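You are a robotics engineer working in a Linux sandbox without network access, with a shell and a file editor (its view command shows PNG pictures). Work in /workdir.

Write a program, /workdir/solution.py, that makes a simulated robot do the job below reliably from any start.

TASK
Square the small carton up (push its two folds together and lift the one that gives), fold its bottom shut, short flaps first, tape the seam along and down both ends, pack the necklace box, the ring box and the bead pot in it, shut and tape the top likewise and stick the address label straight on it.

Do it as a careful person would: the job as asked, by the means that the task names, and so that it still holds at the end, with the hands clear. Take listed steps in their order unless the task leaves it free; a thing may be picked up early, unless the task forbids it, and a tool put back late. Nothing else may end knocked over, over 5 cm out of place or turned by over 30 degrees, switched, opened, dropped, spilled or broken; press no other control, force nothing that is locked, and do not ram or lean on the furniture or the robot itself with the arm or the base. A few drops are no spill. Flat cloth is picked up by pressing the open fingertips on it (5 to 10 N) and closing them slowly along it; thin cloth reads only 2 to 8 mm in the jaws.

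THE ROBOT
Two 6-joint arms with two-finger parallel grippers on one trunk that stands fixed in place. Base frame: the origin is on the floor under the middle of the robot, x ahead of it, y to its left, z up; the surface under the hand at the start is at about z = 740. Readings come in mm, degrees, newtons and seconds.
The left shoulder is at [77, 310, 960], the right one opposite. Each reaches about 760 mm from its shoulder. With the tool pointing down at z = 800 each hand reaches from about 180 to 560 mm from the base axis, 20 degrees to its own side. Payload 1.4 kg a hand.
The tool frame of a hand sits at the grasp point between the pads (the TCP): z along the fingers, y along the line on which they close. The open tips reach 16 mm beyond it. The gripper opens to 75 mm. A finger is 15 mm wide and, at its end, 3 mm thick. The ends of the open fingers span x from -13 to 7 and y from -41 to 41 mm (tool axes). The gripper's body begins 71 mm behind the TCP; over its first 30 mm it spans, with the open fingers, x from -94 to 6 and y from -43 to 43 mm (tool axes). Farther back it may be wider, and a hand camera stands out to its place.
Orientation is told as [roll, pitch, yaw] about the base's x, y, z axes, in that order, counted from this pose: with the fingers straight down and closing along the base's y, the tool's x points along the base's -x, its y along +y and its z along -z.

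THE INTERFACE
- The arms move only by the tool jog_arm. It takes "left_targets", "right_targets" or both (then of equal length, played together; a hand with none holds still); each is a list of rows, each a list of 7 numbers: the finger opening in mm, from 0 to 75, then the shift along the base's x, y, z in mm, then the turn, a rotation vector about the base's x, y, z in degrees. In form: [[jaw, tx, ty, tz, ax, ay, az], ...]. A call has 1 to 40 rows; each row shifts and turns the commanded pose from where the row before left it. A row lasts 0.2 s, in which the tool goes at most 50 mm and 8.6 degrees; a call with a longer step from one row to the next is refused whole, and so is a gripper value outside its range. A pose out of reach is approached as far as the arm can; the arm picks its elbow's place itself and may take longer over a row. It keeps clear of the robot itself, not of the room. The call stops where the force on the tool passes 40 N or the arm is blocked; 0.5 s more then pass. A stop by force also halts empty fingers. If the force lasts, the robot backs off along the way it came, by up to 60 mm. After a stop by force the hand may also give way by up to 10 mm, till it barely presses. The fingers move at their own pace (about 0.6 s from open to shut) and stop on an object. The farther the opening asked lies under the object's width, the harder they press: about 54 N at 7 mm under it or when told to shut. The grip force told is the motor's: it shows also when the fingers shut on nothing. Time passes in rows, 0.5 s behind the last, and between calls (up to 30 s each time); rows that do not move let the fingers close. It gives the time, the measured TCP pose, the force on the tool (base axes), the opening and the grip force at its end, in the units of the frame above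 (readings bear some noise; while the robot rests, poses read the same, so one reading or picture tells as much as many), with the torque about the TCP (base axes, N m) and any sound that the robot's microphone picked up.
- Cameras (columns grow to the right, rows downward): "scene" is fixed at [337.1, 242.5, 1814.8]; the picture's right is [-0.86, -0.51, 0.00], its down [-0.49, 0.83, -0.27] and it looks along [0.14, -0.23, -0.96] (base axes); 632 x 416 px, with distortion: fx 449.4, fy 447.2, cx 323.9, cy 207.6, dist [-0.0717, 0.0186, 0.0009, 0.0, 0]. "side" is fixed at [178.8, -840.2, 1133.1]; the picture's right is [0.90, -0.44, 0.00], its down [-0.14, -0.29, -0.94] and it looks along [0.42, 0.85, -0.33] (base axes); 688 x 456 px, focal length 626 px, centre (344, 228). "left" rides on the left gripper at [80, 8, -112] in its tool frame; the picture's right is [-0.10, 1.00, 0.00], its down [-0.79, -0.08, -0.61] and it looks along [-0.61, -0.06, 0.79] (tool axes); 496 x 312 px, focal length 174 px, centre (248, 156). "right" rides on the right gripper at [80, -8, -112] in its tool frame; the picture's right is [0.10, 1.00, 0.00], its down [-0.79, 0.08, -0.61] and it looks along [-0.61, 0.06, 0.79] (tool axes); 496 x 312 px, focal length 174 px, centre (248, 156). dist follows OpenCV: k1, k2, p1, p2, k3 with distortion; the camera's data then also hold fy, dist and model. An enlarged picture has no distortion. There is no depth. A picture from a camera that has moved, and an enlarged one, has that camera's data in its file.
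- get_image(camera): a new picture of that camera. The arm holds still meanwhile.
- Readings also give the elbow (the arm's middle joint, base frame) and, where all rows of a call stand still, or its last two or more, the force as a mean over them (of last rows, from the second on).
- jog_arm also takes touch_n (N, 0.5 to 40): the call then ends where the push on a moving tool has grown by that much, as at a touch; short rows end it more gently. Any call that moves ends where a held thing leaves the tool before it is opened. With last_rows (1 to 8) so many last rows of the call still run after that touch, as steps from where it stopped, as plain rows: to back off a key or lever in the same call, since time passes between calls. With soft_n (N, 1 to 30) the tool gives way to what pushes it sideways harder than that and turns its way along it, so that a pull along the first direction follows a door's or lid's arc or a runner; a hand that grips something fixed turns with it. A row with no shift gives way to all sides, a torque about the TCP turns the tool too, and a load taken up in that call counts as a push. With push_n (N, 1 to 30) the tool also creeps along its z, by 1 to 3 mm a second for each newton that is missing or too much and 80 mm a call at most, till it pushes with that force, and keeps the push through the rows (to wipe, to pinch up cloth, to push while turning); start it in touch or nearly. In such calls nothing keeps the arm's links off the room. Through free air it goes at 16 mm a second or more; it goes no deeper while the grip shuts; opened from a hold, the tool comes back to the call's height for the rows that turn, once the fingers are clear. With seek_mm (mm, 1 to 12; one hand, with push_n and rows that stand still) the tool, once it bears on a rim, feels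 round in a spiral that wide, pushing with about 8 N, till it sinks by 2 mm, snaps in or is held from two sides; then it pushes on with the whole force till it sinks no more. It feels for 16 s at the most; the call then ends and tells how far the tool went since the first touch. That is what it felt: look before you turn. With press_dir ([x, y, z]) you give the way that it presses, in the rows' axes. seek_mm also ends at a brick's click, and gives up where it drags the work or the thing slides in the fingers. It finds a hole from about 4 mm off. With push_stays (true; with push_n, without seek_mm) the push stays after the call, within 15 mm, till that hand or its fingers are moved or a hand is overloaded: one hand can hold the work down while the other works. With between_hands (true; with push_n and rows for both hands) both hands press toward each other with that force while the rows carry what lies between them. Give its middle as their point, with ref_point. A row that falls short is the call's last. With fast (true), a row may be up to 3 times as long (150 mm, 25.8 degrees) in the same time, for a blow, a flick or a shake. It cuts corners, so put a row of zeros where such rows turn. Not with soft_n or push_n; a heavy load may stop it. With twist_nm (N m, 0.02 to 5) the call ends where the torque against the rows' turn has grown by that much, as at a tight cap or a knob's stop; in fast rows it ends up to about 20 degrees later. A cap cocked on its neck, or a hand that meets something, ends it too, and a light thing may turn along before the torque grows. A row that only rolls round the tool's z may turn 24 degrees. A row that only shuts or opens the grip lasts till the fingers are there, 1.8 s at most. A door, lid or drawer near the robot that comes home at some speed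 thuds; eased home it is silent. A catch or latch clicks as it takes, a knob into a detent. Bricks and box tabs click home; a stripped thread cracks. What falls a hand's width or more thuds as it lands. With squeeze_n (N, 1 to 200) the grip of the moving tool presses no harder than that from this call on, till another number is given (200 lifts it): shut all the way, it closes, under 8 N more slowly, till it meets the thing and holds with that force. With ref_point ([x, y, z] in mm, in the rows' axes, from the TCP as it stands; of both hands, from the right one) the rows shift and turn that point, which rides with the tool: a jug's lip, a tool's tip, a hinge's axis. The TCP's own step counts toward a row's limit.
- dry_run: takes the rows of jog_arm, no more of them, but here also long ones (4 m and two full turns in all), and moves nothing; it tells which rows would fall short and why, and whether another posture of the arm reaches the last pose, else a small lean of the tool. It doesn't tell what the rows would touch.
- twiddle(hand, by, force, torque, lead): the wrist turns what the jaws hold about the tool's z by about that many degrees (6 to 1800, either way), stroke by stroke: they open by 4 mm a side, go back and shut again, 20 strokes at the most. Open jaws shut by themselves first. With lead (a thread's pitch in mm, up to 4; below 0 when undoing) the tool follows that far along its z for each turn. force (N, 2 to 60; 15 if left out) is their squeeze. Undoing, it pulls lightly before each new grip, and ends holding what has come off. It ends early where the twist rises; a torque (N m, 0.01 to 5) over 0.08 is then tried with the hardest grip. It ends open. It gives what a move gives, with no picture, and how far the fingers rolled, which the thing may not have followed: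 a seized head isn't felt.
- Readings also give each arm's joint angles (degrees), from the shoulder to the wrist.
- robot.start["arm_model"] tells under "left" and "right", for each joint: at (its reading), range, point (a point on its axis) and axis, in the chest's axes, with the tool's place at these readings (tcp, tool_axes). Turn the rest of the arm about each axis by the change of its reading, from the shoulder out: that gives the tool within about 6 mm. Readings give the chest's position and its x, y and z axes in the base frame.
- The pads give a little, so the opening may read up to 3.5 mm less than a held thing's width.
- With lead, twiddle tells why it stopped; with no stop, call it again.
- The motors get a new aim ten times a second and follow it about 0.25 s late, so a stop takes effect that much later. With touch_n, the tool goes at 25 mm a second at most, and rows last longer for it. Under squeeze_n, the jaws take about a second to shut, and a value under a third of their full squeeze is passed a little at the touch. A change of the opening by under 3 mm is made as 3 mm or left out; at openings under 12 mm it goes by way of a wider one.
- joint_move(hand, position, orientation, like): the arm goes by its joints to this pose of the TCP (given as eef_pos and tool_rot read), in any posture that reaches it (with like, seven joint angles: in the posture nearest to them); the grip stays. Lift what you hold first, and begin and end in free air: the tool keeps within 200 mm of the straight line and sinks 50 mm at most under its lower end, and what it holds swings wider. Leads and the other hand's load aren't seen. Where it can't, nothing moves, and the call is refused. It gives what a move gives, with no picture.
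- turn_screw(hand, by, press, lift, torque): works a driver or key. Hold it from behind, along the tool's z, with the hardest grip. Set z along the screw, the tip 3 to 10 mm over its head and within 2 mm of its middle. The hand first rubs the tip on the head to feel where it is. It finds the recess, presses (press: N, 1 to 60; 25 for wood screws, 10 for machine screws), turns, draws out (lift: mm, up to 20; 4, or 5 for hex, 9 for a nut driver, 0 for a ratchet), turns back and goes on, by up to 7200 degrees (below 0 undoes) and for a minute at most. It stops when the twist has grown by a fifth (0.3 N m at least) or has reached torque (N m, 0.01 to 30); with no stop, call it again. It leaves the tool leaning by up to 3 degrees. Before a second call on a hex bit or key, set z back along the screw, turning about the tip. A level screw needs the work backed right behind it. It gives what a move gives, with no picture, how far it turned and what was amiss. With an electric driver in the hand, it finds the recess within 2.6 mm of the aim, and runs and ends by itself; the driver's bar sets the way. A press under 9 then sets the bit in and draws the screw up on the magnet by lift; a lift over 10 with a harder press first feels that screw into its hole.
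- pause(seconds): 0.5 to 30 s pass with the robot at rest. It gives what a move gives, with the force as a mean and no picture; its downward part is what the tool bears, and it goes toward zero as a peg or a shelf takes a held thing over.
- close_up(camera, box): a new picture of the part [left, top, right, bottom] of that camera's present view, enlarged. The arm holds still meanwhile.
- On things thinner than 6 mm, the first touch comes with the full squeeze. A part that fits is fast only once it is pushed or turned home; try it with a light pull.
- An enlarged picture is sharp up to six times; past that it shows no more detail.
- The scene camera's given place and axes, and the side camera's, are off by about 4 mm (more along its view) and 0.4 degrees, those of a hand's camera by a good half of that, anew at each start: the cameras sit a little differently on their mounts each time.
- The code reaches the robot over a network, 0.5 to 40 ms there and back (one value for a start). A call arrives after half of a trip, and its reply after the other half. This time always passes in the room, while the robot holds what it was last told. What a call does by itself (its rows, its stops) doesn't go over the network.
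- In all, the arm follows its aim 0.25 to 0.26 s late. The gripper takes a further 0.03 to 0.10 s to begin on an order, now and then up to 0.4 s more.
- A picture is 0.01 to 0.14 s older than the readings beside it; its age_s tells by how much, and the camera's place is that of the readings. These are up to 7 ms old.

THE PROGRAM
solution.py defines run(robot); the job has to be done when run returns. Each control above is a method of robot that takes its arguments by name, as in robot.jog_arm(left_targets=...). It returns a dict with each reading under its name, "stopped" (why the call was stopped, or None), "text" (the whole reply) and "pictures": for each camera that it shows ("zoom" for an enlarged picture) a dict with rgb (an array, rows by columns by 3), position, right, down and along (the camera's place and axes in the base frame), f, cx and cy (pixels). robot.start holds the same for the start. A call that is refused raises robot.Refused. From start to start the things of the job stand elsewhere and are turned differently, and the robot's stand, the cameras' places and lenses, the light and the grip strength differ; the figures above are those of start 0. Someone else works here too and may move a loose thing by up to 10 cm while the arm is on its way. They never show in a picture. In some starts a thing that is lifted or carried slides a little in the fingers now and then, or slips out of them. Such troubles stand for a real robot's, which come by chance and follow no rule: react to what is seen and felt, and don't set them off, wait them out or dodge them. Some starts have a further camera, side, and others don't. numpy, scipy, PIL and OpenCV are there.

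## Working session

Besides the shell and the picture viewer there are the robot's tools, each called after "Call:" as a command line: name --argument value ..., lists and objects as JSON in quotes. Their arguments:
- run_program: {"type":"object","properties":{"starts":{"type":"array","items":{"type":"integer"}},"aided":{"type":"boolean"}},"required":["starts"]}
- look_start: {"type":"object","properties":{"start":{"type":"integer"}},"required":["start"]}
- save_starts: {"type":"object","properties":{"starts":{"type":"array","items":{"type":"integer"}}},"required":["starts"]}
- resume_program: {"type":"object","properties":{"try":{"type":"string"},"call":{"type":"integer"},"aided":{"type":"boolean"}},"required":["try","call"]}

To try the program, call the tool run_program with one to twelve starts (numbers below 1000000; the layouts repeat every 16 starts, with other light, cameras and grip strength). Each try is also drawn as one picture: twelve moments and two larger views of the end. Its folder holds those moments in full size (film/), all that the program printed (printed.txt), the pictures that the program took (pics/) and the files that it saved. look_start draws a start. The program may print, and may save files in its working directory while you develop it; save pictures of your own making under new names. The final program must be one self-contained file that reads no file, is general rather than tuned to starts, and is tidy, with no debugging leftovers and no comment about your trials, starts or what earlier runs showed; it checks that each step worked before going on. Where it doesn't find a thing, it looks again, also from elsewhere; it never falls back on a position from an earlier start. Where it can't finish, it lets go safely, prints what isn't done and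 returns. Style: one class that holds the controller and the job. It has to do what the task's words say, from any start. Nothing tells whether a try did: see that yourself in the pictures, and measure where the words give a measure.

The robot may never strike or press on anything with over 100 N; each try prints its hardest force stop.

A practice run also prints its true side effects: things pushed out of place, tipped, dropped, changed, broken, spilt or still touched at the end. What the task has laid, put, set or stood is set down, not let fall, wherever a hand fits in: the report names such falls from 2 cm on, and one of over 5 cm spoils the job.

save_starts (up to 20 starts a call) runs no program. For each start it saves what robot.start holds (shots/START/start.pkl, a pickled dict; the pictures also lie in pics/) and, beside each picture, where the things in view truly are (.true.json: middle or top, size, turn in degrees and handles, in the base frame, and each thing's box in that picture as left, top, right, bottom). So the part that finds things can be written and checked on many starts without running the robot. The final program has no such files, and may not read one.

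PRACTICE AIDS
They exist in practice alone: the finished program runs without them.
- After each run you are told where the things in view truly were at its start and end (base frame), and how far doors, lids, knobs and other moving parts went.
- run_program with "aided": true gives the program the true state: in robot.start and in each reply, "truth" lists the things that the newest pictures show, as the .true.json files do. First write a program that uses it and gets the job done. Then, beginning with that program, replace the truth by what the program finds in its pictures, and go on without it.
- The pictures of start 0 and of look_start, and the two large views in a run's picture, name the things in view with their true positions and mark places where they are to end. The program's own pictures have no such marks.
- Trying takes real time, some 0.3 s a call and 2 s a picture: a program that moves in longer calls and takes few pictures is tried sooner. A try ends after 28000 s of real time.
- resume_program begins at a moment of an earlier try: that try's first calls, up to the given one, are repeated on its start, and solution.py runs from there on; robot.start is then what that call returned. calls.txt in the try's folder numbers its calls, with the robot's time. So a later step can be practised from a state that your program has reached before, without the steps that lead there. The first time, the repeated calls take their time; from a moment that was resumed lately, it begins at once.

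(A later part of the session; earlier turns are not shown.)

Call:
resume_program --try "112_start60" --call 125 --aided true

```text
start 60: the program ran to its end; ended at 318 s after 0 calls; force stops 0; side effects: none; picture: runs/113_start60/film.png
truly, at the start (base frame, mm): small carton middle [436.0, -63.0, 742.0], turned -106.0 degrees; necklace box middle [336.0, 152.0, 753.0], turned 171.0 degrees; small carton inside top [393.0, -50.0, 813.0], turned -106.0 degrees; ring box middle [367.0, 334.0, 758.0], turned 117.0 degrees; bead pot middle [475.0, 218.0, 767.0], turned -163.0 degrees; address label middle [570.0, 131.0, 815.0], turned -81.0 degrees; small carton front bottom flap middle [353.0, -38.0, 742.0], turned to 0.0 degrees (shut 90.0, open 0.0); small carton left bottom flap middle [365.0, -11.0, 748.0], turned to 0.0 degrees (shut 90.0, open 0.0); small carton back bottom flap middle [313.0, -173.0, 751.0], turned to 0.0 degrees (shut 90.0, open 0.0); small carton left wall middle [444.0, -34.0, 748.0], turned to 2.0 degrees (shut 90.0, open 0.0); small carton back wall middle [396.0, -197.0, 751.0], turned to 178.0 degrees (shut 90.0, open 0.0); small carton left top flap middle [523.0, -57.0, 748.0], turned to 0.0 degrees (shut 90.0, open 0.0); small carton front top flap middle [519.0, -87.0, 742.0], turned to 0.0 degrees (shut 90.0, open 0.0); small carton back top flap middle [479.0, -221.0, 751.0], turned to 0.0 degrees (shut 90.0, open 0.0); label feeder middle [607.0, 137.0, 777.0], turned -81.0 degrees
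truly, at the end (base frame, mm): small carton middle [404.0, -210.0, 861.0], turned -52.0 degrees; necklace box middle [336.0, 152.0, 753.0], turned 171.0 degrees; small carton inside top [461.0, -167.0, 906.0], turned -52.0 degrees; ring box middle [367.0, 334.0, 758.0], turned 117.0 degrees; bead pot middle [475.0, 218.0, 767.0], turned -163.0 degrees; address label middle [570.0, 131.0, 815.0], turned -81.0 degrees; red tape gun middle [448.0, -562.0, 769.0], turned 20.0 degrees; small carton front bottom flap middle [404.0, -211.0, 948.0], turned to -1.3 degrees (shut 90.0, open 0.0); small carton right bottom flap middle [507.0, -224.0, 925.0], turned to 62.5 degrees (shut 90.0, open 0.0); small carton front top flap middle [404.0, -210.0, 775.0], turned to 0.4 degrees (shut 90.0, open 0.0)
truly, parts that move: small carton front bottom flap turns from 90 (shut) to 0 (open) degrees: 0 at the start, -1.3 to 1.3 on the way, -1.3 at the end; small carton left bottom flap turns from 90 (shut) to 0 (open) degrees: 0 at the start, 0 to 135.1 on the way, 81.1 at the end; small carton back bottom flap turns from 90 (shut) to 0 (open) degrees: 0 at the start, -23.9 to 0 on the way, -9.1 at the end; small carton left wall turns from 90 (shut) to 0 (open) degrees: 2 at the start, 2 to 135 on the way, 87.1 at the end; small carton back wall turns from 90 (shut) to 0 (open) degrees: 178 at the start, 45 to 178 on the way, 92.9 at the end; small carton left top flap turns from 90 (shut) to 0 (open) degrees: 0 at the start, 0 to 0 on the way, -0 at the end; small carton front top flap turns from 90 (shut) to 0 (open) degrees: 0 at the start, 0 to 2.6 on the way, 0.4 at the end; small carton back top flap turns from 90 (shut) to 0 (open) degrees: 0 at the start, 0 to 0.8 on the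 way, 0.8 at the end
FAILED FileNotFoundError(2, 'No such file or directory')
```

```bash
cd /workdir && ls -d runs/11[3-9]*; cat runs/113_*/log.txt | cut -c1-200
```

```text
runs/113_start60
run:1942 main:1947 restore:1887 FileNotFoundError(2, 'No such file or directory')
END cpu 0.0
```

```bash
cd /workdir && ls && ls ck | grep '^11' | head -100 && cat dev/a.py dev/trace.py dev/r.py && wc -l src/*
```

```text
__pycache__
ck
dev
last.sh
lg.sh
log.txt
mk.sh
old
pics
pics.sh
res.sh
runs
shots
solution.py
src
start0
tools
view
112_30_0.pkl
112_30_113.pkl
112_30_375.pkl
112_30_40.pkl
112_30_415.pkl
112_30_425.pkl
112_30_435.pkl
112_30_450.pkl
112_30_463.pkl
112_30_474.pkl
112_30_536.pkl
112_30_55.pkl
112_30_577.pkl
112_32_0.pkl
112_32_126.pkl
112_32_40.pkl
112_32_446.pkl
112_32_456.pkl
112_32_466.pkl
112_32_481.pkl
112_32_494.pkl
112_32_505.pkl
112_32_55.pkl
112_32_608.pkl
112_32_625.pkl
112_47_0.pkl
112_47_144.pkl
112_47_39.pkl
112_47_401.pkl
112_47_411.pkl
112_47_421.pkl
112_47_432.pkl
112_47_447.pkl
112_47_54.pkl
112_47_573.pkl
112_47_590.pkl
112_49_0.pkl
112_49_108.pkl
112_49_119.pkl
112_49_39.pkl
112_49_55.pkl
112_53_0.pkl
112_53_40.pkl
112_53_56.pkl
112_54_0.pkl
112_54_111.pkl
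112_54_39.pkl
112_54_54.pkl
112_55_0.pkl
112_55_38.pkl
112_55_53.pkl
112_55_64.pkl
112_55_75.pkl
112_55_86.pkl
112_55_97.pkl
112_57_0.pkl
112_57_133.pkl
112_57_39.pkl
112_57_54.pkl
112_58_0.pkl
112_58_106.pkl
112_58_39.pkl
112_58_54.pkl
112_60_0.pkl
112_60_40.pkl
112_60_55.pkl
112_60_83.pkl
112_61_0.pkl
112_61_241.pkl
112_61_282.pkl
112_61_323.pkl
112_61_364.pkl
112_61_38.pkl
112_61_405.pkl
112_61_53.pkl
112_67_0.pkl
112_67_39.pkl
112_67_55.pkl
CK={'60':'112_60_125','53':'112_53_191'}
SPLIT[:]=['fold_long']
SPLIT=[None]; COUNT=[1]
_mv=Dev.move
def mv(self,left=None,right=None,**kw):
    names=[f.name for f in traceback.extract_stack()]
    if set(SPLIT)&set(names) and 'travel' not in names:
        li=lambda w:[None] if w is None else [w] if isinstance(w,Way) else list(w)
        L,R=li(left),li(right)
        for k in range(max(len(L),len(R))):
            a,b=L[min(k,len(L)-1)],R[min(k,len(R)-1)]
            _mv(self,a,b,**kw)
            th=self.things.get('carton',self.things.get('flat carton'))[0]
            self.peek('side' if 'side' in self.cams else 'scene', th.p+Z*20, 480)
            try: p,ex,up=self.true_frame(); o,d=self.offset; p=o+turn(Z,d[2])@(p-o)+vec(*d[:2],0)
            except Exception: p=ex=up=NONE
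            if 'carton' not in self.poses: continue
            o,s,f=self.frame(); M=np.column_stack([s,f,Z]); I=lambda v:np.round(v).astype(int)
            log(f'#{self.n}',I((p-o)@M),I(ex@M*100)[1:],I(up@M*100)[1],self.ang(),*[x for h,w in (('left',a),('right',b)) if w is not None for x in (h[0],I((self.tip(h)-o)@M),I((self.tip(h)-w.p-w.R@TIP)@M),round(self.width(h)))])
    else: _mv(self,left,right,**kw)
Dev.move=mv
_ns=Dev.next_step
def ns(self):
    COUNT[0]-=1
    if COUNT[0]<0: raise Halt()
    return _ns(self)
Dev.next_step=ns
def main(c,n):
    c.restore(CK[n]); c.work()
   210 src/00_head.py
    99 src/05_sight.py
   118 src/06_things.py
   231 src/10_motion.py
   269 src/20_look.py
   116 src/30_goods.py
   144 src/40_square.py
   183 src/50_carton.py
    63 src/55_pack.py
   180 src/60_tape.py
   114 src/70_label.py
   104 src/80_job.py
   114 src/90_dev.py
  1945 total
```

```bash
cd /workdir && ls runs | tail -30 && cat src/90_dev.py && cat lg.sh mk.sh
```

```text
103_start43
103_start47
104_start36
105_start30
106_start30
106_start32
106_start35
106_start36
106_start40
106_start47
106_start49
106_start50
106_start53
106_start59
107_start47
108_start30
109_start32
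112_start30
112_start32
112_start47
112_start49
112_start53
112_start54
112_start55
112_start57
112_start58
112_start60
112_start61
112_start67
113_start60


# ======================================================================== development only
import os, pickle, json, warnings, time, traceback
warnings.simplefilter('ignore')
np.set_printoptions(precision=1, suppress=True, linewidth=200)
_log = open('log.txt', 'w')
def log(*a): print(*[round(float(x), 2) if isinstance(x, (float, np.floating)) else x for x in a], file=_log, flush=True)
class _P(pickle.Pickler):
    def persistent_id(self, o):
        if isinstance(o, type) and globals().get(o.__name__) is o and o.__module__ == Packer.__module__: return o.__name__
class _U(pickle.Unpickler):
    def persistent_load(self, n): return globals()[n]
VERBOSE = [False]; STOP = [None]; TRACE = [None]
class Halt(Exception): pass
class Dev(Packer):
    def __init__(self, robot):
        self.n = 0; self.truth = {}; self.cams = dict(robot.start.get('pictures') or {}); self.offset = None; self.misfit = 0
        if 'scene' not in self.cams: robot.start['pictures'] = {'scene': None}
        super().__init__(robot); self.note(robot.start)
    def note(self, r):
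        for t in r.get('truth') or []: self.truth[t['name']] = dict(t, n=self.n)
    def call(self, name, **kw):
        self.n += 1; r = super().call(name, **kw); self.note(r)
        if name == 'get_image': self.cams[kw['camera']] = r['pictures'][kw['camera']]
        if name == 'jog_arm':
            for l in r['text'].split('\n'):
                if l and not l.startswith(('time_s', 'left_', 'right_', 'chest', 'truth', 'stops so far')) and 'joints allow' not in l: log(f'   !#{self.n}', l[:230])
        return r
    def move(self, left=None, right=None, **kw):
        for h, ws in (('left', left), ('right', right)):
            for w in ([] if ws is None else [ws] if isinstance(ws, Way) else ws):
                q = self.joints(h, w); sl = leeway(h, q)
                if sl < 0.5: log(f'   IK#{self.n+1}', h, w.p, q, round(sl, 1))
        try: return super().move(left, right, **kw)
        finally:
            if VERBOSE[0]: self.show(hands=[h for h, w in (('left', left), ('right', right)) if w is not None])
            names = [f.name for f in traceback.extract_stack()]
            if TRACE[0] in names and not {'travel', *TRACE[1:]} & set(names): self.trace(f'#{self.n}')
    def show(self, tag='', hands=SIDE):
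        for h in hands:
            p, R = self.pose(h); w = self.way[h]
            log(f"#{self.n} {tag} {h[0]} tip={self.tip(h)} err={p+R@TIP-w.p-w.R@TIP} dr={np.linalg.norm(turn_vector(R@w.R.T)):.1f} F={-np.array(self.read[h+'_ft_force'])} want={w.force} w={self.read[h+'_width']} q={joints_for(h,*self.reading(h)).round()}")
    def pic(self, cam): return self.call('get_image', camera=cam)['pictures'][cam]
    def peek(self, cam, P, size):
        if cam not in self.cams: self.pic(cam)
        c = self.cams[cam]; d = P - c['position']; z = d @ c['along']; u = c['cx'] + c['f'] * (d @ c['right']) / z; v = c['cy'] + c['f'] * (d @ c['down']) / z
        k = c['f'] * size / 2 / z; H, W = c['rgb'].shape[:2]
        return self.call('close_up', camera=cam, box=[int(max(0, u - k * W / H)), int(max(0, v - k)), int(min(W, u + k * W / H)), int(min(H, v + k))])['pictures']['zoom']
    def ang(self):
        T = self.truth; g = lambda n: T.get('small carton ' + n, {}).get('now'); r = lambda e: ' '.join(str(None if g(x + e) is None else round(g(x + e))) for x in ('left', 'right', 'front', 'back'))
        return f"wall {g('left wall')} bot {r(' bottom flap')} top {r(' top flap')}"
    def save(self, name, **kw):
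        _P(open(f'/workdir/ck/{name}.pkl', 'wb')).dump(({k: v for k, v in self.__dict__.items() if k not in ('robot', 'last')}, kw))
    def restore(self, name):
        d, kw = _U(open(f'/workdir/ck/{name}.pkl', 'rb')).load(); self.__dict__.update(d); return kw
    def true_frame(self):
        T = {k[13:]: np.array(t['centre']) for k, t in self.truth.items() if k.startswith('small carton') and 'centre' in t and t['n'] == self.n}
        P = {k[13:]: np.array(t['pivot']) for k, t in self.truth.items() if k.endswith('flap') and t['n'] == self.n}
        M = {'': (0, 0, -71.7), 'back wall': (0, 0, 71.7), 'left wall': (-101.7, 0, 0), 'right wall': (101.7, 0, 0)}
        a = [M[k] for k in M if k in T]; b = [T[k] for k in M if k in T]
        for k, p in P.items():
            s, e, _ = k.split(); m = M['' if s == 'front' else s + ' wall']; a.append((m[0], (47 if s in ('left', 'right') else 50.5) * (1 if e == 'top' else -1), m[2])); b.append(p)
        assert len(a) > 3
        a, b = np.array(a, float), np.array(b, float); R = Rotation.align_vectors(b - b.mean(0), a - a.mean(0))[0].as_matrix()
        return b.mean(0) - R @ a.mean(0), R[:, 0], R[:, 1]
    def measure_flat(self):
        super().measure_flat(); t = self.truth.get('small carton'); p = self.poses['flat carton']
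        if t and self.offset is None: self.offset = (vec(*t['centre'][:2], 0), p - vec(*t['centre'][:2], nearest(t['yaw'], p[2], 180)))
    def true(self, name):
        t = self.truth[name]; o, d = self.offset
        return o + turn(Z, d[2]) @ (vec(*t['centre']) - o) + vec(*d[:2], 0), t.get('yaw', 0) + d[2]
    def overview(self, *a):
        v = super().overview(*a); self.last = v; return v
    def look(self, cam):
        v = super().look(cam); self.last = v; return v
    def trace(self, tag, *a):
        self.peek('side' if 'side' in self.cams else 'scene', self.things.get('carton', self.things.get('flat carton'))[0].p + Z * 20, 400)
        log(tag, self.ang(), *[self.tip(h) for h in SIDE], [(round(norm(self.asked[h][0]-self.reading(h)[0])), round(norm(vec(*self.read[h+'_ft_force'])))) for h in SIDE], *[np.array(x) for x in a])
    def trace_label(self, tag, *a):
        if 'address label' not in self.truth: return
        t = self.truth['address label']; p, yaw = self.true('address label'); o, ex, f = self.frame()
        if t['n'] == self.n: log(f'#{self.n}', tag, (p - self.rim()) @ np.column_stack([ex, f, Z]), nearest(yaw + 90 - self.poses['carton'][2], 0, 180), t['tilt'], t['foot_top_z'], *a)
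    def note_tape(self, tag, r):
        F = -vec(*self.read['right_ft_force']) - 4.7 * Z; _, ex, f = self.frame()
        log(f'      t#{self.n}', tag, r, 'F', vec(F @ ex, F @ f, F[2]))
    def measure(self):
        try: super().measure()
        finally:
            try:
                p, ex, up = self.true_frame(); o, d = self.offset; T = turn(Z, d[2]); t = vec(*(o + T @ (p - o) + vec(*d[:2], 0))[:2], nearest(heading(T @ ex), -60, 180))
            except Exception: t = ''
            log(f'   m#{self.n} {self.misfit:.2f}', self.poses.get('carton', vec()).round().astype(int), t, self.ang())
            v = self.last; pickle.dump((tuple(v._replace(red=v.red.astype(np.float16), yellow=v.yellow.astype(np.float16), light=v.light.astype(np.float16))), dict(self.poses), dict(self.truth), self.top), open(f'v{self.n:03d}.pkl', 'wb'))
    def next_step(self):
        s = super().next_step(); self.save(f'{os.path.basename(os.getcwd())[:3]}_{start_no()}_{self.n}')
        log(f"STEP #{self.n} {self.read['time_s']:.0f}s", s and s[0])
        if s and STOP[0] and STOP[0] in s[0]: raise Halt()
        return s
    def attempt(self, action):
        def logged():
            try: action()
            except (Trouble, self.robot.Refused) as e:
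                log(f'TROUBLE #{self.n}', e, [f'{f.name}:{f.lineno}' for f in traceback.extract_tb(e.__traceback__)][1:])
                if STOP[0] == 'trouble': raise Halt()
                raise
        return super().attempt(logged)
def start_no(): return os.getcwd().split('start')[-1]
def run(robot):
    c = Dev(robot); t = time.process_time()
    try: main(c, start_no())
    except Halt: pass
    except Exception as e: log(*[f'{f.name}:{f.lineno}' for f in traceback.extract_tb(e.__traceback__)], repr(e)[:300]); print('FAILED', repr(e)[:150])
    log('END cpu', time.process_time() - t)
#!/bin/bash
# lg.sh run [exclude-regex]
cd /workdir; for r in runs/$1_start*; do echo "== $r"; grep -v 't#' $r/log.txt | grep -vE "^confirm [0-9]{1,2}$|heard: rip$|${2:-^zzz}" | awk '/IK#/{if(!(($1) in s)){s[$1]=1;print};next}{print}' | cut -c1-190; done
#!/bin/bash
cd /workdir; cat src/[0-8]*.py src/90_dev.py "$@" > solution.py; mkdir -p /tmp/mk; cd /tmp/mk; python3 -c "import runpy; runpy.run_path('/workdir/solution.py')" && (python3 -m pyflakes /workdir/solution.py 2>/dev/null | grep -i undefined; echo built)
```

```bash
cd /workdir && cat src/00_head.py src/06_things.py
```

```text
"""Squares a carton up, shuts and tapes its bottom, packs it, shuts and tapes its top and labels it.

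Units are mm, degrees and newtons, in the robot's base frame as the scene camera sees it.
"""
import re
from collections import Counter, namedtuple
from functools import partial
from itertools import product

import cv2
import numpy as np
from scipy.optimize import least_squares
from scipy.spatial.transform import Rotation

X, Y, Z = np.eye(3)
NONE = np.zeros(3)
TABLE = 740.0
DOWN = np.diag([-1.0, 1.0, -1.0])           # tool axes with the fingers straight down
TIP = np.array([0.0, 0.0, 16.0])            # the fingertips in the tool's frame
TIPS = np.array(list(product((-8, 7), (-3, 3), (16,))), float)     # their corners, when they are shut
NIB = np.array([-8.0, -37.5, 16.0])         # the corner of an open finger that catches the flat carton's fold
LENS = np.array([80.0, 0.0, -112.0])        # a hand's camera in the tool's frame
SIDE = {"left": 1, "right": -1}
OTHER = {"left": "right", "right": "left"}

# The arms: link lengths, joint ranges and joint stiffness (N m / rad).
UPPER, FORE, LINK = 264.0, np.hypot(245, 60), 74.0
BEND = np.degrees(np.arctan2(60, 245))
HAND = np.array([44.0, 0.0, 166.3])
RANGE = np.array([[-148, 173], [-88, 118], [2, 175], [-88, 88], [2, 178], [-118, 118]], float)
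STIFF = np.array([80.0, 80.0, 80.0, 10.0, 10.0, 10.0])
LAG = 105.0         # how far a command may lie beyond the tool without the arm's being taken for blocked
# How far an arm may differ from its readings: six joint zeros, its base's place and its camera's place.
SKEW_SPREAD = np.array([0.7, 0.4, 0.5, 2.5, 1.5, 3.0, 15, 12, 4, 2.5, 2.5, 2.5])

# Where a hand is wanted: TCP, tool axes, opening, and the force and the torque about the TCP that it exerts.
Way = namedtuple("Way", "p R jaw force torque")
# A block: its middle, its axes and half of its size.
Block = namedtuple("Block", "p R half")
# A picture: the camera, three colour maps (logarithms, 0 on the table top) and where the robot hides nothing.
View = namedtuple("View", "p R f centre red yellow light free")

TRUNK = Block(np.zeros(3), np.eye(3), np.array([182.0, 600, 892]))          # what the robot keeps its hands out of
BULK = np.array([(0, 0, 16), *product((6, -94), (-43, 43), (-71, -101)), *product((-14, -74), (-30, 30), (-195,)),
                 *product((80,), (-15, 15), (-112,))], float)               # the hand's outermost points


class Trouble(Exception):
    """A step has failed."""


# -------------------------------------------------------------------- geometry

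def vec(*values):
    return np.array(values, float)


def norm(v):
    return np.linalg.norm(v, axis=-1)


def unit(v):
    return v / norm(v)


def sin(degrees):
    return np.sin(np.radians(degrees))


def cos(degrees):
    return np.cos(np.radians(degrees))


def heading(v):
    return np.degrees(np.arctan2(v[1], v[0]))


def level(degrees):
    """The level direction with this heading."""
    return vec(cos(degrees), sin(degrees), 0)


def nearest(angle, to, period=360):
    return to + (angle - to + period / 2) % period - period / 2


def turn(axis, degrees=1.0):
    """The matrix of a turn about an axis, or of a rotation vector in degrees."""
    return cv2.Rodrigues(np.radians(np.asarray(axis, float) * degrees))[0]


def turn_vector(R):
    return np.degrees(Rotation.from_matrix(R).as_rotvec())


def axes(z, x):
    """Tool axes with the fingers along z and the camera's side towards x."""
    z = unit(z)
    x = unit(x - z * (x @ z))
    return np.column_stack([x, np.cross(z, x), z])


def grid(xs, ys, zs):
    return np.array(list(product(xs, ys, zs)), float)


def grown(points, by):
    return (points[:, None] + grid(*[(-by, by)] * 3)).reshape(-1, 3)


def corners(block, grow=0.0):
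    return block.p + (grid(*[(-1, 1)] * 3) * (block.half + grow)) @ block.R.T


def around(points, yaw):
    """The upright block, turned by yaw, that holds some points."""
    R = turn(Z, yaw)
    low, high = (points @ R).min(axis=0), (points @ R).max(axis=0)
    return Block(R @ (low + high) / 2, R, (high - low) / 2)


def outside(points, block):
    """How far the nearest of some points lies outside a block (below 0: inside)."""
    beyond = np.abs((points - block.p) @ block.R) - block.half
    return (norm(np.maximum(beyond, 0)) + np.minimum(beyond.max(axis=1), 0)).min()


# -------------------------------------------------------------------- the arms

def joints_for(hand, p, R):
    """The joint angles for a tool pose."""
    side = SIDE[hand]
    wrist = p - R @ HAND - vec(60, 300 * side, 960)
    swing = heading(wrist)
    local = turn(Z, -swing) @ R
    pitch = np.degrees(np.arctan2(-local[2, 2], local[0, 2]))
    yaw = np.degrees(np.arcsin(np.clip(local[1, 2], -1, 1)))
    rest = (turn(Y, pitch) @ turn(Z, yaw)).T @ local
    roll = np.degrees(np.arctan2(rest[2, 1], rest[1, 1]))
    out, up = np.hypot(*wrist[:2]) - 20 - LINK * cos(pitch), wrist[2] + LINK * sin(pitch)
    elbow = np.degrees(np.arccos(np.clip((out ** 2 + up ** 2 - UPPER ** 2 - FORE ** 2) / (2 * UPPER * FORE), -1, 1)))
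    shoulder = np.degrees(np.arctan2(out, up) - np.arctan2(FORE * sin(elbow), UPPER + FORE * cos(elbow)))
    return vec(-side * swing, shoulder, elbow + BEND, pitch - (shoulder + elbow + BEND - 90), 90 + side * yaw, -side * roll)


def chain(hand, q):
    """Points on the six joints' axes, those axes, the TCP and the tool axes at some joint angles."""
    side = SIDE[hand]
    base, R1 = vec(60, 300 * side, 960), turn(Z, -side * q[0])
    shoulder = base + R1 @ vec(20, 0, 0)
    elbow = shoulder + R1 @ turn(Y, q[1]) @ vec(0, 0, UPPER)
    R3 = R1 @ turn(Y, q[1] + q[2] - 90)
    fourth = elbow + R3 @ vec(245, 0, 60)
    R4 = R3 @ turn(Y, q[3])
    wrist = fourth + R4 @ vec(LINK, 0, 0)
    R = R4 @ turn(Z, side * (q[4] - 90)) @ turn(X, -side * q[5]) @ turn(Y, 90)
    points = np.array([base, shoulder, elbow, fourth, wrist, wrist])
    hinges = np.array([-side * Z, R1[:, 1], R1[:, 1], R1[:, 1], side * R4[:, 2], -side * R[:, 2]])
    return points, hinges, wrist + R @ HAND, R


def leeway(hand, q):
    """About how many degrees a posture keeps from the joints' ends, a stretched elbow and the robot's trunk."""
    points, _, p, R = chain(hand, q)
    trunk = min(outside(p + BULK @ R.T, TRUNK), outside(points[3:5], TRUNK) - 30)
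    return min((q - RANGE[:, 0]).min(), (RANGE[:, 1] - q).min(), (q[2] - BEND - 12) / 2, trunk / 2.5)


def spine(hand, q):
    """Points along the middle of an arm, from the shoulder into the hand."""
    points, _, p, R = chain(hand, q)
    knots = [*points[1:5], p + R @ vec(0, 0, -86)]
    return np.vstack([np.linspace(a, b, count) for a, b, count in zip(knots, knots[1:], (8, 12, 4, 5))])


def hand_parts(jaw):
    """The fingers, the gripper's body, its motor and the camera as convex parts in the tool's frame."""
    sections = ((-8, 16, 3), (-25, -5, 7), (-60, -35, 15), (-100, -52, 24), (-94, -71, 24))
    fingers = [np.vstack([grid((7, x / 2, x), (s * jaw / 2, s * (jaw / 2 + thick)), (z,)) for x, z, thick in sections])
               for s in (1, -1)]
    return fingers + [grid(range(-94, 7, 20), (-43, -14, 14, 43), (-71, -101)), grid((-14, -74), (-30, 30), (-130, -166, -195)),
                      grid((10, 40, 68, 92), (-20, 20), (-100, -124))]


def wrist_motor(hand, p, R):
    """Points of the motor that stands out from the wrist at a tool pose."""
    wrist = p - R @ HAND
    aside = level(heading(wrist - vec(60, 300 * SIDE[hand], 0)) + 90)
    out = unit(np.cross(R[:, 2], aside))
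    return wrist + grid((50, 100), (-27, 27), (-27, 27)) @ np.array([out, aside, np.cross(out, aside)])


def touch(point, R, jaw=0.0, push=NONE, at=TIP):
    """The way that brings the tool's point `at` to a point and pushes there."""
    lever = R @ at
    return Way(point - lever, R, jaw, np.asarray(push, float), np.cross(lever, push) / 1000)


def grasp_axes(side, tilt=0.0, lean=0.0):
    """Tool axes for a grip from above with the camera on a side; a tilt takes the hand away from that side."""
    R = axes(-Z, side)
    return turn(R[:, 0], lean) @ turn(R[:, 1], tilt) @ R


def between(a, b, share):
    R = turn(turn_vector(b.R @ a.R.T), share) @ a.R
    return Way(a.p + (b.p - a.p) * share, R, b.jaw, a.force + (b.force - a.force) * share,
               a.torque + (b.torque - a.torque) * share)


# -------------------------------------------------------------------- the things
# A thing's pose begins with x, y and yaw; its shape is a list of convex parts.

def placed(parts, x, y, yaw):
    return [part @ turn(Z, yaw).T + vec(x, y, TABLE) for part in parts]


def disc(x, y, radius, heights):
    return np.array([vec(x, y, z) + radius * level(a) for a in range(0, 360, 15) for z in heights])


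def rigid(*parts):
    return lambda pose: placed(parts, *pose[:3])


def tipping(axis, *parts):
    """The shape of a thing that may have fallen over about an axis; its pose ends with the angle of that."""
    def shape(pose):
        tipped = [part @ turn(axis, pose[3]).T for part in parts]
        block = around(np.vstack(tipped), 0)
        return placed([part - block.p + Z * block.half for part in tipped], *pose[:3])

    return shape


def size_of(name, pose):
    return np.ptp(np.vstack(KINDS[name].shape((0, 0, 0, *pose[3:]))), axis=0)


def period_of(name, pose):
    return 180 if name in GOODS and pose[3] else KINDS[name].period


def panel(x0, z0, x1, z1, half):
    return np.vstack([grid((x,), (-half, half), (z - 1.7, z + 1.7)) for x, z in ((x0, z0), (x1, z1))])


def carton(pose):
    """The opened carton: the middle of its walls (x, y, yaw of the seam), its tilt about the seam, how far its walls
    are off square, and how far its flaps are folded in: the upper ones (left, right, near, far), all lower ones."""
    x, y, yaw, tilt, skewed, *upper, lower = pose
    parts = []
    for out, (half, reach, hinge), angle in zip((-X, X, -Y, Y), ((72, 101.7, 47),) * 2 + ((102, 71.7, 50.5),) * 2, upper):
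        along = np.cross(Z, out) * half
        for knots in ([(0, -hinge), (0, hinge)], *([(0, end * hinge), (70 * sin(a), end * (hinge + 70 * cos(a)))]
                                                   for end, a in ((1, angle), (-1, lower)))):
            parts.append(np.array([out * (reach - inward) + Z * z for inward, z in knots])[:, None]
                         + grid((-1, 1), (-1.7, 1.7), (-1.2, 1.2)) @ np.array([along, out, Z]))
    form = turn(X, -tilt) @ np.array([[1, -sin(skewed), 0], [0, cos(skewed), 0], [0, 0, 1]])
    parts = np.reshape(parts, (12, 16, 3)) @ form.T
    return placed(parts - Z * parts[..., 2].min(), x, y, yaw)


def ramp(values, low, high):
    return np.clip((values - low) / (high - low), 0, 1)


def table_colour(view):
    return (np.hypot(view.red, view.yellow) < 0.075) & (np.abs(view.light) < 0.45)


def card_colour(view):
    return ramp(view.yellow, 0.11, 0.18) * ramp(view.red, 0.1, 0.16) * ramp(view.red, 1.0, 0.8)


def label_colour(view):
    white = ramp(view.light, 0.1, 0.22).astype(np.float32)
    return cv2.morphologyEx(white, cv2.MORPH_CLOSE, cv2.getStructuringElement(cv2.MORPH_ELLIPSE, (7, 7)))


def pot_colour(view):
    """The pot's lid is pale, and the beads in it are pink."""
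    return np.maximum.reduce([ramp(view.red - view.yellow, 0.035, 0.065) * ramp(view.light, -0.8, -0.6),
                              ramp(view.light, 0.25, 0.35), ramp(view.red, 0.1, 0.16) * ramp(view.red - view.yellow, -0.02, 0.03)])


# For each thing: its shape, how much a pixel looks like it, and after how many degrees it looks the same again.
# The flat carton's pose is the middle of the wall that lies on the table, heading for the fold that has to come up.
Kind = namedtuple("Kind", "shape colour period")
KINDS = {
    "tape gun": Kind(rigid(disc(38.5, 5.3, 37.7, (56,)), grid((-151, -22), (-33, -11), (17, 41))),
                     lambda view: ramp(view.red - np.maximum(view.yellow, 0), 0.2, 0.3), 360),
    "flat carton": Kind(rigid(panel(-97.5, 1.7, 99, 1.7, 121), panel(99, 1.7, 237, 6.5, 116.5), panel(-97, 5.5, 41, 10.5, 116.5),
                              panel(41, 11, 237.5, 11, 121), panel(-100, 3, 240, 9, 50)), card_colour, 180),
    "carton": Kind(carton, card_colour, 180),
    "feeder": Kind(rigid(grid((-60, 60), (-60, 60), (0, 73))),
                   lambda view: np.maximum(ramp(view.light, -0.45, -0.65), 0.8 * label_colour(view)), 90),
    "label": Kind(rigid(grid((-45, 45), (-30, 30), (75,))), label_colour, 180),
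    "necklace box": Kind(tipping(X, grid((-70, 70), (-22, 22), (0, 26))),
                         lambda view: ramp(view.yellow - view.red, 0.1, 0.18) * ramp(view.yellow, 0.14, 0.22), 180),
    "ring box": Kind(tipping(Y, grid((-25, 25), (-25, 25), (0, 36))),
                     lambda view: np.maximum(ramp(view.yellow, -0.06, -0.14) * ramp(view.light, -0.2, -0.4),
                                             ramp(view.light, -0.7, -0.9)), 90),
    "bead pot": Kind(tipping(Y, disc(0, 0, 24, (50, 55)), disc(0, 0, 22, (0, 36))), pot_colour, 15),
}
GUN_REST = disc(39, 5, 53, (5, 56)), grid((70, 156), (-66, 0), (0, 58))     # the gun's roll and head: its shape is what is red
TAPING_GRIP = 17, 1     # the hand's slant and its camera's side on the gun's handle
LABEL_ROOM = grid((-48, 48), (-33, 33), (45, 80))   # what the hands have to keep out of at the label on its feeder
LABEL_HEIGHT = TABLE + 75
FIXED = ("feeder", "label", "tape gun")
# How each of the goods goes into the carton: its place along and across the seam, the side of the hand's camera,
# the hand's tilt and lean, and how deep and how far off its middle it is gripped.
Stow = namedtuple("Stow", "along across side tilt lean depth offset")
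GOODS = {"necklace box": Stow(-17, 30, -1, 3, 10, 12, 0), "ring box": Stow(39, -26, 1, 10, -5, 13, 14),
         "bead pot": Stow(-21, -26, -1, 10, -5, 14, 0)}
# The table, the part of it where the instructions stand, and the robot's stand.
ROOM = [Block(vec(1000, 0, 0), np.eye(3), vec(780, 2000, TABLE)), Block(vec(1020, -200, TABLE), np.eye(3), vec(300, 450, 280)),
        Block(vec(0, 0, 460), np.eye(3), vec(110, 400, 480))]
# The angles at which the upper flaps (left, right, near, far) come to rest as they are folded in turn and then taped.
STAGES = np.array([(0, 0, 0, -3), (0, 73, 0, -3), (73, 73, 0, -3), (85, 85, 0, 36), (86, 86, 39, 36), (90, 90, 90, 90)], float)
# Where the carton stands (x, y, the yaw of its seam) to have its bottom and its top folded, to be taped, and to be rolled over.
FOLDING = vec(465, -175, -54), vec(484, -192, -56)
TAPING = vec(442, -104, -37)
ROLLING = vec(432, -192, -54), vec(425, -212, -54), vec(430, -235, -54)
WORK = np.vstack([disc(*place[:2], share * radius, (TABLE + 8,))                  # the part of the table that all this takes
                  for place, radius in ((TAPING, 175), (FOLDING[1], 130), (ROLLING[1], 150)) for share in (0.3, 0.55, 0.8, 1)])
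```

```bash
cd /workdir && cat src/10_motion.py src/80_job.py
```

```text
class Packer:
    def __init__(self, robot):
        self.robot = robot
        self.read = dict(robot.start)
        self.scene = robot.start["pictures"]["scene"]
        self.skew = {hand: np.zeros(12) for hand in SIDE}
        self.held = {hand: np.zeros((0, 3)) for hand in SIDE}       # points of what a hand carries, in its frame
        self.poses, self.things = {}, {}                            # what stands on the table, and blocks around it
        self.taken = {}                                             # for a hand: what it carries, from where, and the way there
        self.gun_home = self.grip = self.pinch = None               # where the tape gun lay; how it and the label are held
        self.rolling = None                                         # the place for rolling the carton over
        self.former = None                                          # the carton's pose before the last step
        self.surveyed, self.seams, self.packed, self.labelled = False, 0, {}, False        # how far the job has got
        self.top = None                                             # the table top's outline
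        self.tints = {}                                             # the table top's colour in each camera
        self.asked, self.way = {}, {}
        for hand in SIDE:
            self.take_over(hand, min(75.0, self.read[hand + "_width"]))

    # ---------------------------------------------------------------- moving

    def call(self, name, **arguments):
        reply = getattr(self.robot, name)(**arguments)
        self.read.update(reply)
        return reply

    def reading(self, hand):
        turned = Rotation.from_euler("xyz", self.read[hand + "_tool_rot"], degrees=True).as_matrix()
        return np.array(self.read[hand + "_eef_pos"], float), turned @ DOWN

    def place(self, hand, q):
        """Where the tool truly is when the motors read these angles."""
        p, R = chain(hand, q + self.skew[hand][:6])[2:]
        return p + self.skew[hand][6:9], R

    def joints(self, hand, way):
        """The motors' angles that truly bring the tool to a way."""
        return joints_for(hand, way.p - self.skew[hand][6:9], way.R) - self.skew[hand][:6]

    def pose(self, hand):
        return self.place(hand, joints_for(hand, *self.reading(hand)))

    def tip(self, hand, at=TIP):
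        p, R = self.pose(hand)
        return p + R @ at

    def width(self, hand):
        return self.read[hand + "_width"]

    def strayed(self, hand):
        """Whether something keeps the hand from its way."""
        return norm(self.pose(hand)[0] - self.way[hand].p) > 35

    def take_over(self, hand, jaw):
        """Go on from where the hand is, as the robot does after a stop."""
        self.asked[hand] = self.reading(hand)
        self.way[hand] = Way(*self.pose(hand), jaw, NONE, NONE)

    def command(self, hand, way):
        """The pose to ask of the soft arm so that it comes to lie, and to push, as the way says."""
        q = self.joints(hand, way)
        points, hinges, p, _ = chain(hand, q)
        give = np.degrees((np.cross(hinges, p - points) @ way.force / 1000 + hinges @ way.torque) / STIFF)
        q = q + give * LAG / max(norm(chain(hand, q + give)[2] - p), LAG)
        wanted = chain(hand, q)[2]
        low, high = np.maximum(RANGE[:, 0] + 1.5, vec(-180, -180, BEND + 6, -180, -180, -180)), RANGE[:, 1] - 1.5
        for _ in range(3):                  # at a joint's end the others make up for the place
            if (q >= low).all() and (q <= high).all():
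                break
            q = np.clip(q, low, high)
            points, hinges, p, _ = chain(hand, q)
            slopes = np.radians(np.cross(hinges, p - points)).T * ((q > low) & (q < high))
            q = q + np.linalg.solve(slopes.T @ slopes + np.diag([1.0, 1, 1, 4, 4, 4]), slopes.T @ (wanted - p))
        return chain(hand, np.clip(q, low, high))[2:]

    def move(self, left=None, right=None, speed=200.0, spin=40.0, rest=0, **options):
        """Take the hands through their ways together, on straight lines."""
        plans = {hand: [ways] if isinstance(ways, Way) else list(ways)
                 for hand, ways in (("left", left), ("right", right)) if ways is not None}
        stations = {hand: [(self.way[hand], self.asked[hand])] for hand in plans}
        for k in range(max(map(len, plans.values()))):
            legs = {hand: (stations[hand][-1][0], plans[hand][min(k, len(plans[hand]) - 1)]) for hand in plans}
            seconds = max(max(norm(b.p - a.p) / speed, norm(turn_vector(b.R @ a.R.T)) / spin,
                              norm(self.command(hand, b)[0] - self.command(hand, a)[0]) / speed)
                          for hand, (a, b) in legs.items())
            count = max(1, int(np.ceil(seconds / 0.2 - 1e-6)))
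            for step in range(1, count + 1):
                self.add_station(stations, {hand: between(*legs[hand], step / count) for hand in plans})
        for line in stations.values():
            line += line[-1:] * rest
        for first in range(0, len(next(iter(stations.values()))) - 1, 40):
            self.play({hand: line[first:first + 41] for hand, line in stations.items()}, options)

    def go(self, hand, ways, **options):
        self.move(**{hand: ways}, **options)

    def add_station(self, stations, ways):
        """Append one step for each hand, cut into as many rows as the robot's limits ask for."""
        goals = {hand: self.command(hand, way) for hand, way in ways.items()}
        starts = {hand: stations[hand][-1][1] for hand in ways}
        steps = {hand: (goals[hand][0] - starts[hand][0], turn_vector(goals[hand][1] @ starts[hand][1].T)) for hand in ways}
        count = int(max(max(norm(shift) / 49, norm(twist) / 8.5) for shift, twist in steps.values())) + 1
        for hand, (shift, twist) in steps.items():
            p, R = starts[hand]
            stations[hand] += [(ways[hand], (p + shift * k / count, turn(twist, k / count) @ R)) for k in range(1, count + 1)]

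    def play(self, stations, options):
        rows = {hand + "_targets": [[float(way.jaw), *map(float, p - p0), *map(float, turn_vector(R @ R0.T))]
                                    for (_, (p0, R0)), (way, (p, R)) in zip(line, line[1:])]
                for hand, line in stations.items()}
        reply = self.call("jog_arm", **rows, **options)
        short = re.search(r"out of reach[^\n]*?row (\d+)", reply["text"])
        for hand, line in stations.items():
            self.way[hand], self.asked[hand] = line[min(int(short.group(1)), len(line) - 1) if short else -1]
            if reply["stopped"]:
                self.take_over(hand, self.way[hand].jaw)
        if reply["stopped"] or short:
            raise Trouble(f"an arm was stopped ({reply['stopped'] or 'out of reach'})")

    def shifted(self, hand, by=NONE, **changes):
        """The hand's present way, shifted and without its push."""
        return self.way[hand]._replace(**{"p": self.way[hand].p + by, "force": NONE, "torque": NONE, **changes})

    def settle(self, hand, way, at=TIP, within=1.5):
        """Go to a way through free air, and make up for what the joints' friction leaves over."""
        aim = way
        for _ in range(3):
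            self.go(hand, aim, speed=100, rest=1)
            miss = way.p + way.R @ at - self.tip(hand, at)
            if norm(miss) < within or norm(miss) > 15:
                break
            aim = aim._replace(p=aim.p + miss)
        return aim.p - way.p

    # ---------------------------------------------------------------- finding a path

    def hand_points(self, hand, p, R, jaw):
        return np.vstack([p + np.vstack([*hand_parts(jaw), self.held[hand]]) @ R.T, wrist_motor(hand, p, R)])

    def room(self, hand, q, jaw):
        """How far a posture keeps from each obstacle, less the distance that is wanted there."""
        other, way = OTHER[hand], self.way[OTHER[hand]]
        p, R = self.place(hand, q)
        points, theirs = np.vstack([self.hand_points(hand, p, R, jaw), p + TIPS @ R.T]), self.hand_points(other, *way[:3])
        arm, their_arm = spine(hand, q), spine(other, self.joints(other, way))
        return vec(*[min(outside(points, block) - 22, outside(arm[14:], block) - 55)
                     for block in sum(self.things.values(), ROOM)],
                   norm(arm[:, None] - their_arm).min() - 165, norm(points[:, None] - theirs).min() - 40,
                   norm(points[:, None] - their_arm).min() - 70, norm(theirs[:, None] - arm).min() - 70,
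                   norm(points[:, None] - arm[:14]).min() - 70, 3 * leeway(hand, q) - 9)

    def fits(self, hand, way):
        return self.room(hand, self.joints(hand, way), way.jaw).min() > 0

    def others(self, *names):
        return [other for other in self.things if other not in names]

    def gap(self, points, names):
        """How far some points keep from the named things."""
        return min([outside(points, block) for name in names for block in self.things.get(name, ())] + [100])

    def ease(self, hand, ways, names=()):
        """The least leeway of the arm, or the least gap between the hand and the named things, in some ways."""
        return min(min(leeway(hand, self.joints(hand, way)), self.gap(self.hand_points(hand, *way[:3]), names)) for way in ways)

    def reaching(self, hand, points, R):
        """Tool axes that are tilted outwards just enough to reach all of some points with the fingertips."""
        across = np.cross(unit((points[0] - vec(60, 300 * SIDE[hand], 0)) * vec(1, 1, 0)), Z)
        tilted = [turn(across, tilt) @ R for tilt in range(0, 46, 3)]
        return max(tilted, key=lambda R: min(self.ease(hand, [touch(point, R) for point in points]), 7))

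    def travel(self, hand, goal, upright=False, speed=240):
        """Go to a way around all obstacles, turning the joints evenly; upright keeps the hand's load level."""
        start = self.way[hand]
        ends = [self.joints(hand, way) for way in (start, goal)]
        if leeway(hand, ends[1]) < 0:
            raise Trouble(f"the {hand} arm can't reach its goal")
        jaw = max(start.jaw, goal.jaw) if not len(self.held[hand]) else self.width(hand)
        least = [np.minimum(self.room(hand, q, jaw), 0) - 3 for q in ends]

        def postures(knots, step):
            return [q for a, b in zip(knots, knots[1:]) for q in np.linspace(a, b, int(np.abs(b - a).max() / step) + 2)[1:]]

        def clear(q, slack):
            R = self.place(hand, q)[1]
            if upright and (R @ start.R.T)[2, 2] < cos(35):
                return False
            wanted = np.minimum(*[np.minimum(low + 0.8 * np.abs(q - end).max(), 0) for low, end in zip(least, ends)])
            wanted[:-1] = np.minimum(wanted[:-1], -slack)
            return (self.room(hand, q, jaw) >= wanted).all()

        def raised(way, height, aside=NONE):
            inward = unit((vec(60, 300 * SIDE[hand], 0) - way.p) * vec(1, 1, 0))
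            return self.joints(hand, way._replace(p=way.p + aside + Z * height + inward * 0.4 * max(height - 80, 0)))

        random = np.random.default_rng(0)
        routes = [[]] + [[raised(start, a), raised(goal, b)] for a, b in product((0, 50, 110, 160, 210), repeat=2)]
        routes += [[raised(start, a, 60 * level(bearing)), raised(goal, b, 60 * level(bearing) * (b > 100))]
                   for a, b, bearing in product((80, 160, 220), (0, 50, 160), range(0, 360, 60))]
        routes += [[(ends[0] + ends[1]) / 2 + random.normal(size=6) * vec(15, 25, 25, 30, 25, 10) * (1 + k / 400)] for k in range(600)]
        routes += [[end + random.normal(size=6) * vec(15, 20, 20, 25, 20, 10) for end in ends] for _ in range(900)]
        routes = [[ends[0], *route, ends[1]] for route in routes]
        routes.sort(key=lambda knots: norm(np.diff(knots, axis=0) * vec(2, 2, 2, 1, 1, 0.5)).sum())
        for slack, knots in product((0, 9), routes):
            if all(clear(q, slack) for part in (knots[1:-1], postures(knots, 15), postures(knots, 3)) for q in part):
                path = [self.place(hand, q) for q in postures(knots, 8)]
                ways = [between(start, goal, (k + 1) / len(path))._replace(p=p, R=R) for k, (p, R) in enumerate(path)]
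                self.go(hand, ways[:-1] + [goal], speed=speed, spin=42)
                if self.strayed(hand):
                    raise Trouble(f"the {hand} hand is caught on something")
                return
        raise Trouble(f"no free path for the {hand} arm")

    def approach(self, left, right):
        """Bring both hands to their ways, one after the other."""
        goals = {"left": left, "right": right}
        first = max(SIDE, key=lambda hand: self.room(hand, self.joints(hand, goals[hand]), goals[hand].jaw)[-6:-2].min())
        if self.room(first, self.joints(first, goals[first]), goals[first].jaw)[-6:-2].min() < -20:
            self.park(OTHER[first])
        for hand in (first, OTHER[first]):
            self.travel(hand, goals[hand])
        self.confirm()

    def park(self, *hands):
        """Take hands out of the work's and the scene camera's way."""
        for hand in hands:
            side = SIDE[hand]
            way = touch(vec(230, 540 * side, 990), turn(Z, 50 * side) @ turn(Y, -20) @ DOWN, 0 if len(self.held[hand]) else 75)
            if norm(way.p - self.way[hand].p) > 10:
                self.travel(hand, way)


    # ---------------------------------------------------------------- the job

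    def stands_at(self, place):
        off = self.poses["carton"][:3] - place
        share = 1.5 if any(place is folding for folding in FOLDING) else 1
        return norm(off[:2]) < 13 * share and abs(off[2]) < 5 * share

    def next_step(self):
        """What the state of the work asks for next, and the method that does it; None when all is done."""
        if not self.surveyed:
            return "find all things", self.survey
        for name in (*GOODS, "tape gun"):
            if name not in self.poses and name not in self.packed:
                return f"find the {name}", partial(self.recover, name)
        if self.seams < 2 and not self.gun_ready(self.poses["tape gun"]):
            return "lay the tape gun ready", partial(self.move_gun, self.ready_place)
        if "carton" not in self.poses:
            return "square the carton up", self.square_up
        (tilt, skewed, lower), stage = self.poses["carton"][[3, 4, 9]].round(), self.stage()
        end, folding = ("top", FOLDING[1]) if self.seams else ("bottom", FOLDING[0])
        waiting = [name for name in GOODS if name not in self.packed]
        if not lower and self.in_the_way(WORK):
            return "put the goods aside", partial(self.clear_away, WORK)
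        if tilt and skewed > 28:
            return "square the carton up", self.reopen
        if tilt or not (self.seams or stage or self.stands_at(folding)):
            return f"stand the carton with its {end} up", self.stand
        if self.seams == 2:
            off = self.poses["tape gun"] - self.gun_home
            if not self.labelled:
                return "stick the label on", self.stick_label
            if norm(off[:2]) > 25 or abs(nearest(off[2], 0)) > 15:
                return "put the tape gun back", partial(self.move_gun, lambda home: home)
            return None
        if self.seams and not lower:
            place, what, action = self.rolling, "roll the carton over", self.roll_over
        elif self.seams and waiting:
            place, what, action = folding, f"pack the {waiting[0]}", partial(self.pack, waiting[0])
        elif stage < 2:
            hand = ("right", "left")[stage]
            place, what, action = folding, f"fold the {end}'s {hand} flap", partial(self.fold_short, hand)
        elif stage < 4:
            place, what, action = folding, f"fold the {end}'s {('far', 'near')[stage - 2]} flap", partial(self.fold_long, 5 - 2 * stage)
        else:
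            place, what, action = TAPING, f"tape the {end}", self.tape
        return (what, action) if self.stands_at(place) else (f"slide the carton to where it can {what}", partial(self.slide, place))

    def review(self):
        """Park the hands and look where the loose things are now."""
        self.park(*sorted(SIDE, key=lambda hand: -self.way[hand].p[2]))
        if "carton" in self.poses:
            self.measure()
        view = self.overview()
        for name in (*GOODS, "tape gun"):
            for within in (0, 150) if name in self.poses else ():
                pose, misfit = self.locate(name, [view], self.poses[name], within, turns=None if name in GOODS else 45)
                if misfit < 0.35:
                    if norm((pose - self.poses[name])[:2]) > 8:
                        self.know(name, pose); log('moved', name, pose, misfit)
                    break

    def back_off(self):
        """After a failure: draw the hands back from what they touch, and put down what they still carry."""
        for hand in SIDE:
            self.go(hand, self.shifted(hand), rest=8)
            if self.strayed(hand):
                self.go(hand, self.shifted(hand, self.pose(hand)[0] - self.way[hand].p), speed=80)
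            if not len(self.held[hand]) or hand in self.taken and self.width(hand) < 12:
                self.let_go(hand, max(self.way[hand].jaw, 20))
            for step in [-self.way[hand].R[:, 2] * 50] * (hand not in self.taken) + [Z * 30] * 7:
                way = self.shifted(hand, step)
                if self.gap(self.hand_points(hand, *self.way[hand][:3]), self.things) < 15 and self.ease(hand, [way]) > 2:
                    self.go(hand, way, speed=80)
        for hand, (name, pose, way) in list(self.taken.items()):
            if name == "tape gun":
                self.lay_gun(pose)
            else:
                self.set_down(hand, name, pose, way)

    def attempt(self, action):
        """Do something; gives whether it went without trouble."""
        try:
            action()
            return True
        except (Trouble, self.robot.Refused) as trouble:
            print(f"trouble: {trouble}")
            return False

    def work(self):
        """Do step after step and look at the result of each; one that fails is begun anew, up to three times."""
        tries = Counter()
        while step := self.next_step():
            what, action = step
            tries[what] += 1
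            if tries[what] > 4:
                break
            self.former = self.poses.get("carton")
            if not self.attempt(action):
                self.attempt(self.back_off)
            if self.surveyed and not (self.attempt(self.review) or self.attempt(self.review)):
                break
        self.attempt(partial(self.park, *SIDE))
        print(f"Not done: {what}, and all that follows it." if step else "The carton is packed, taped and labelled.")
```

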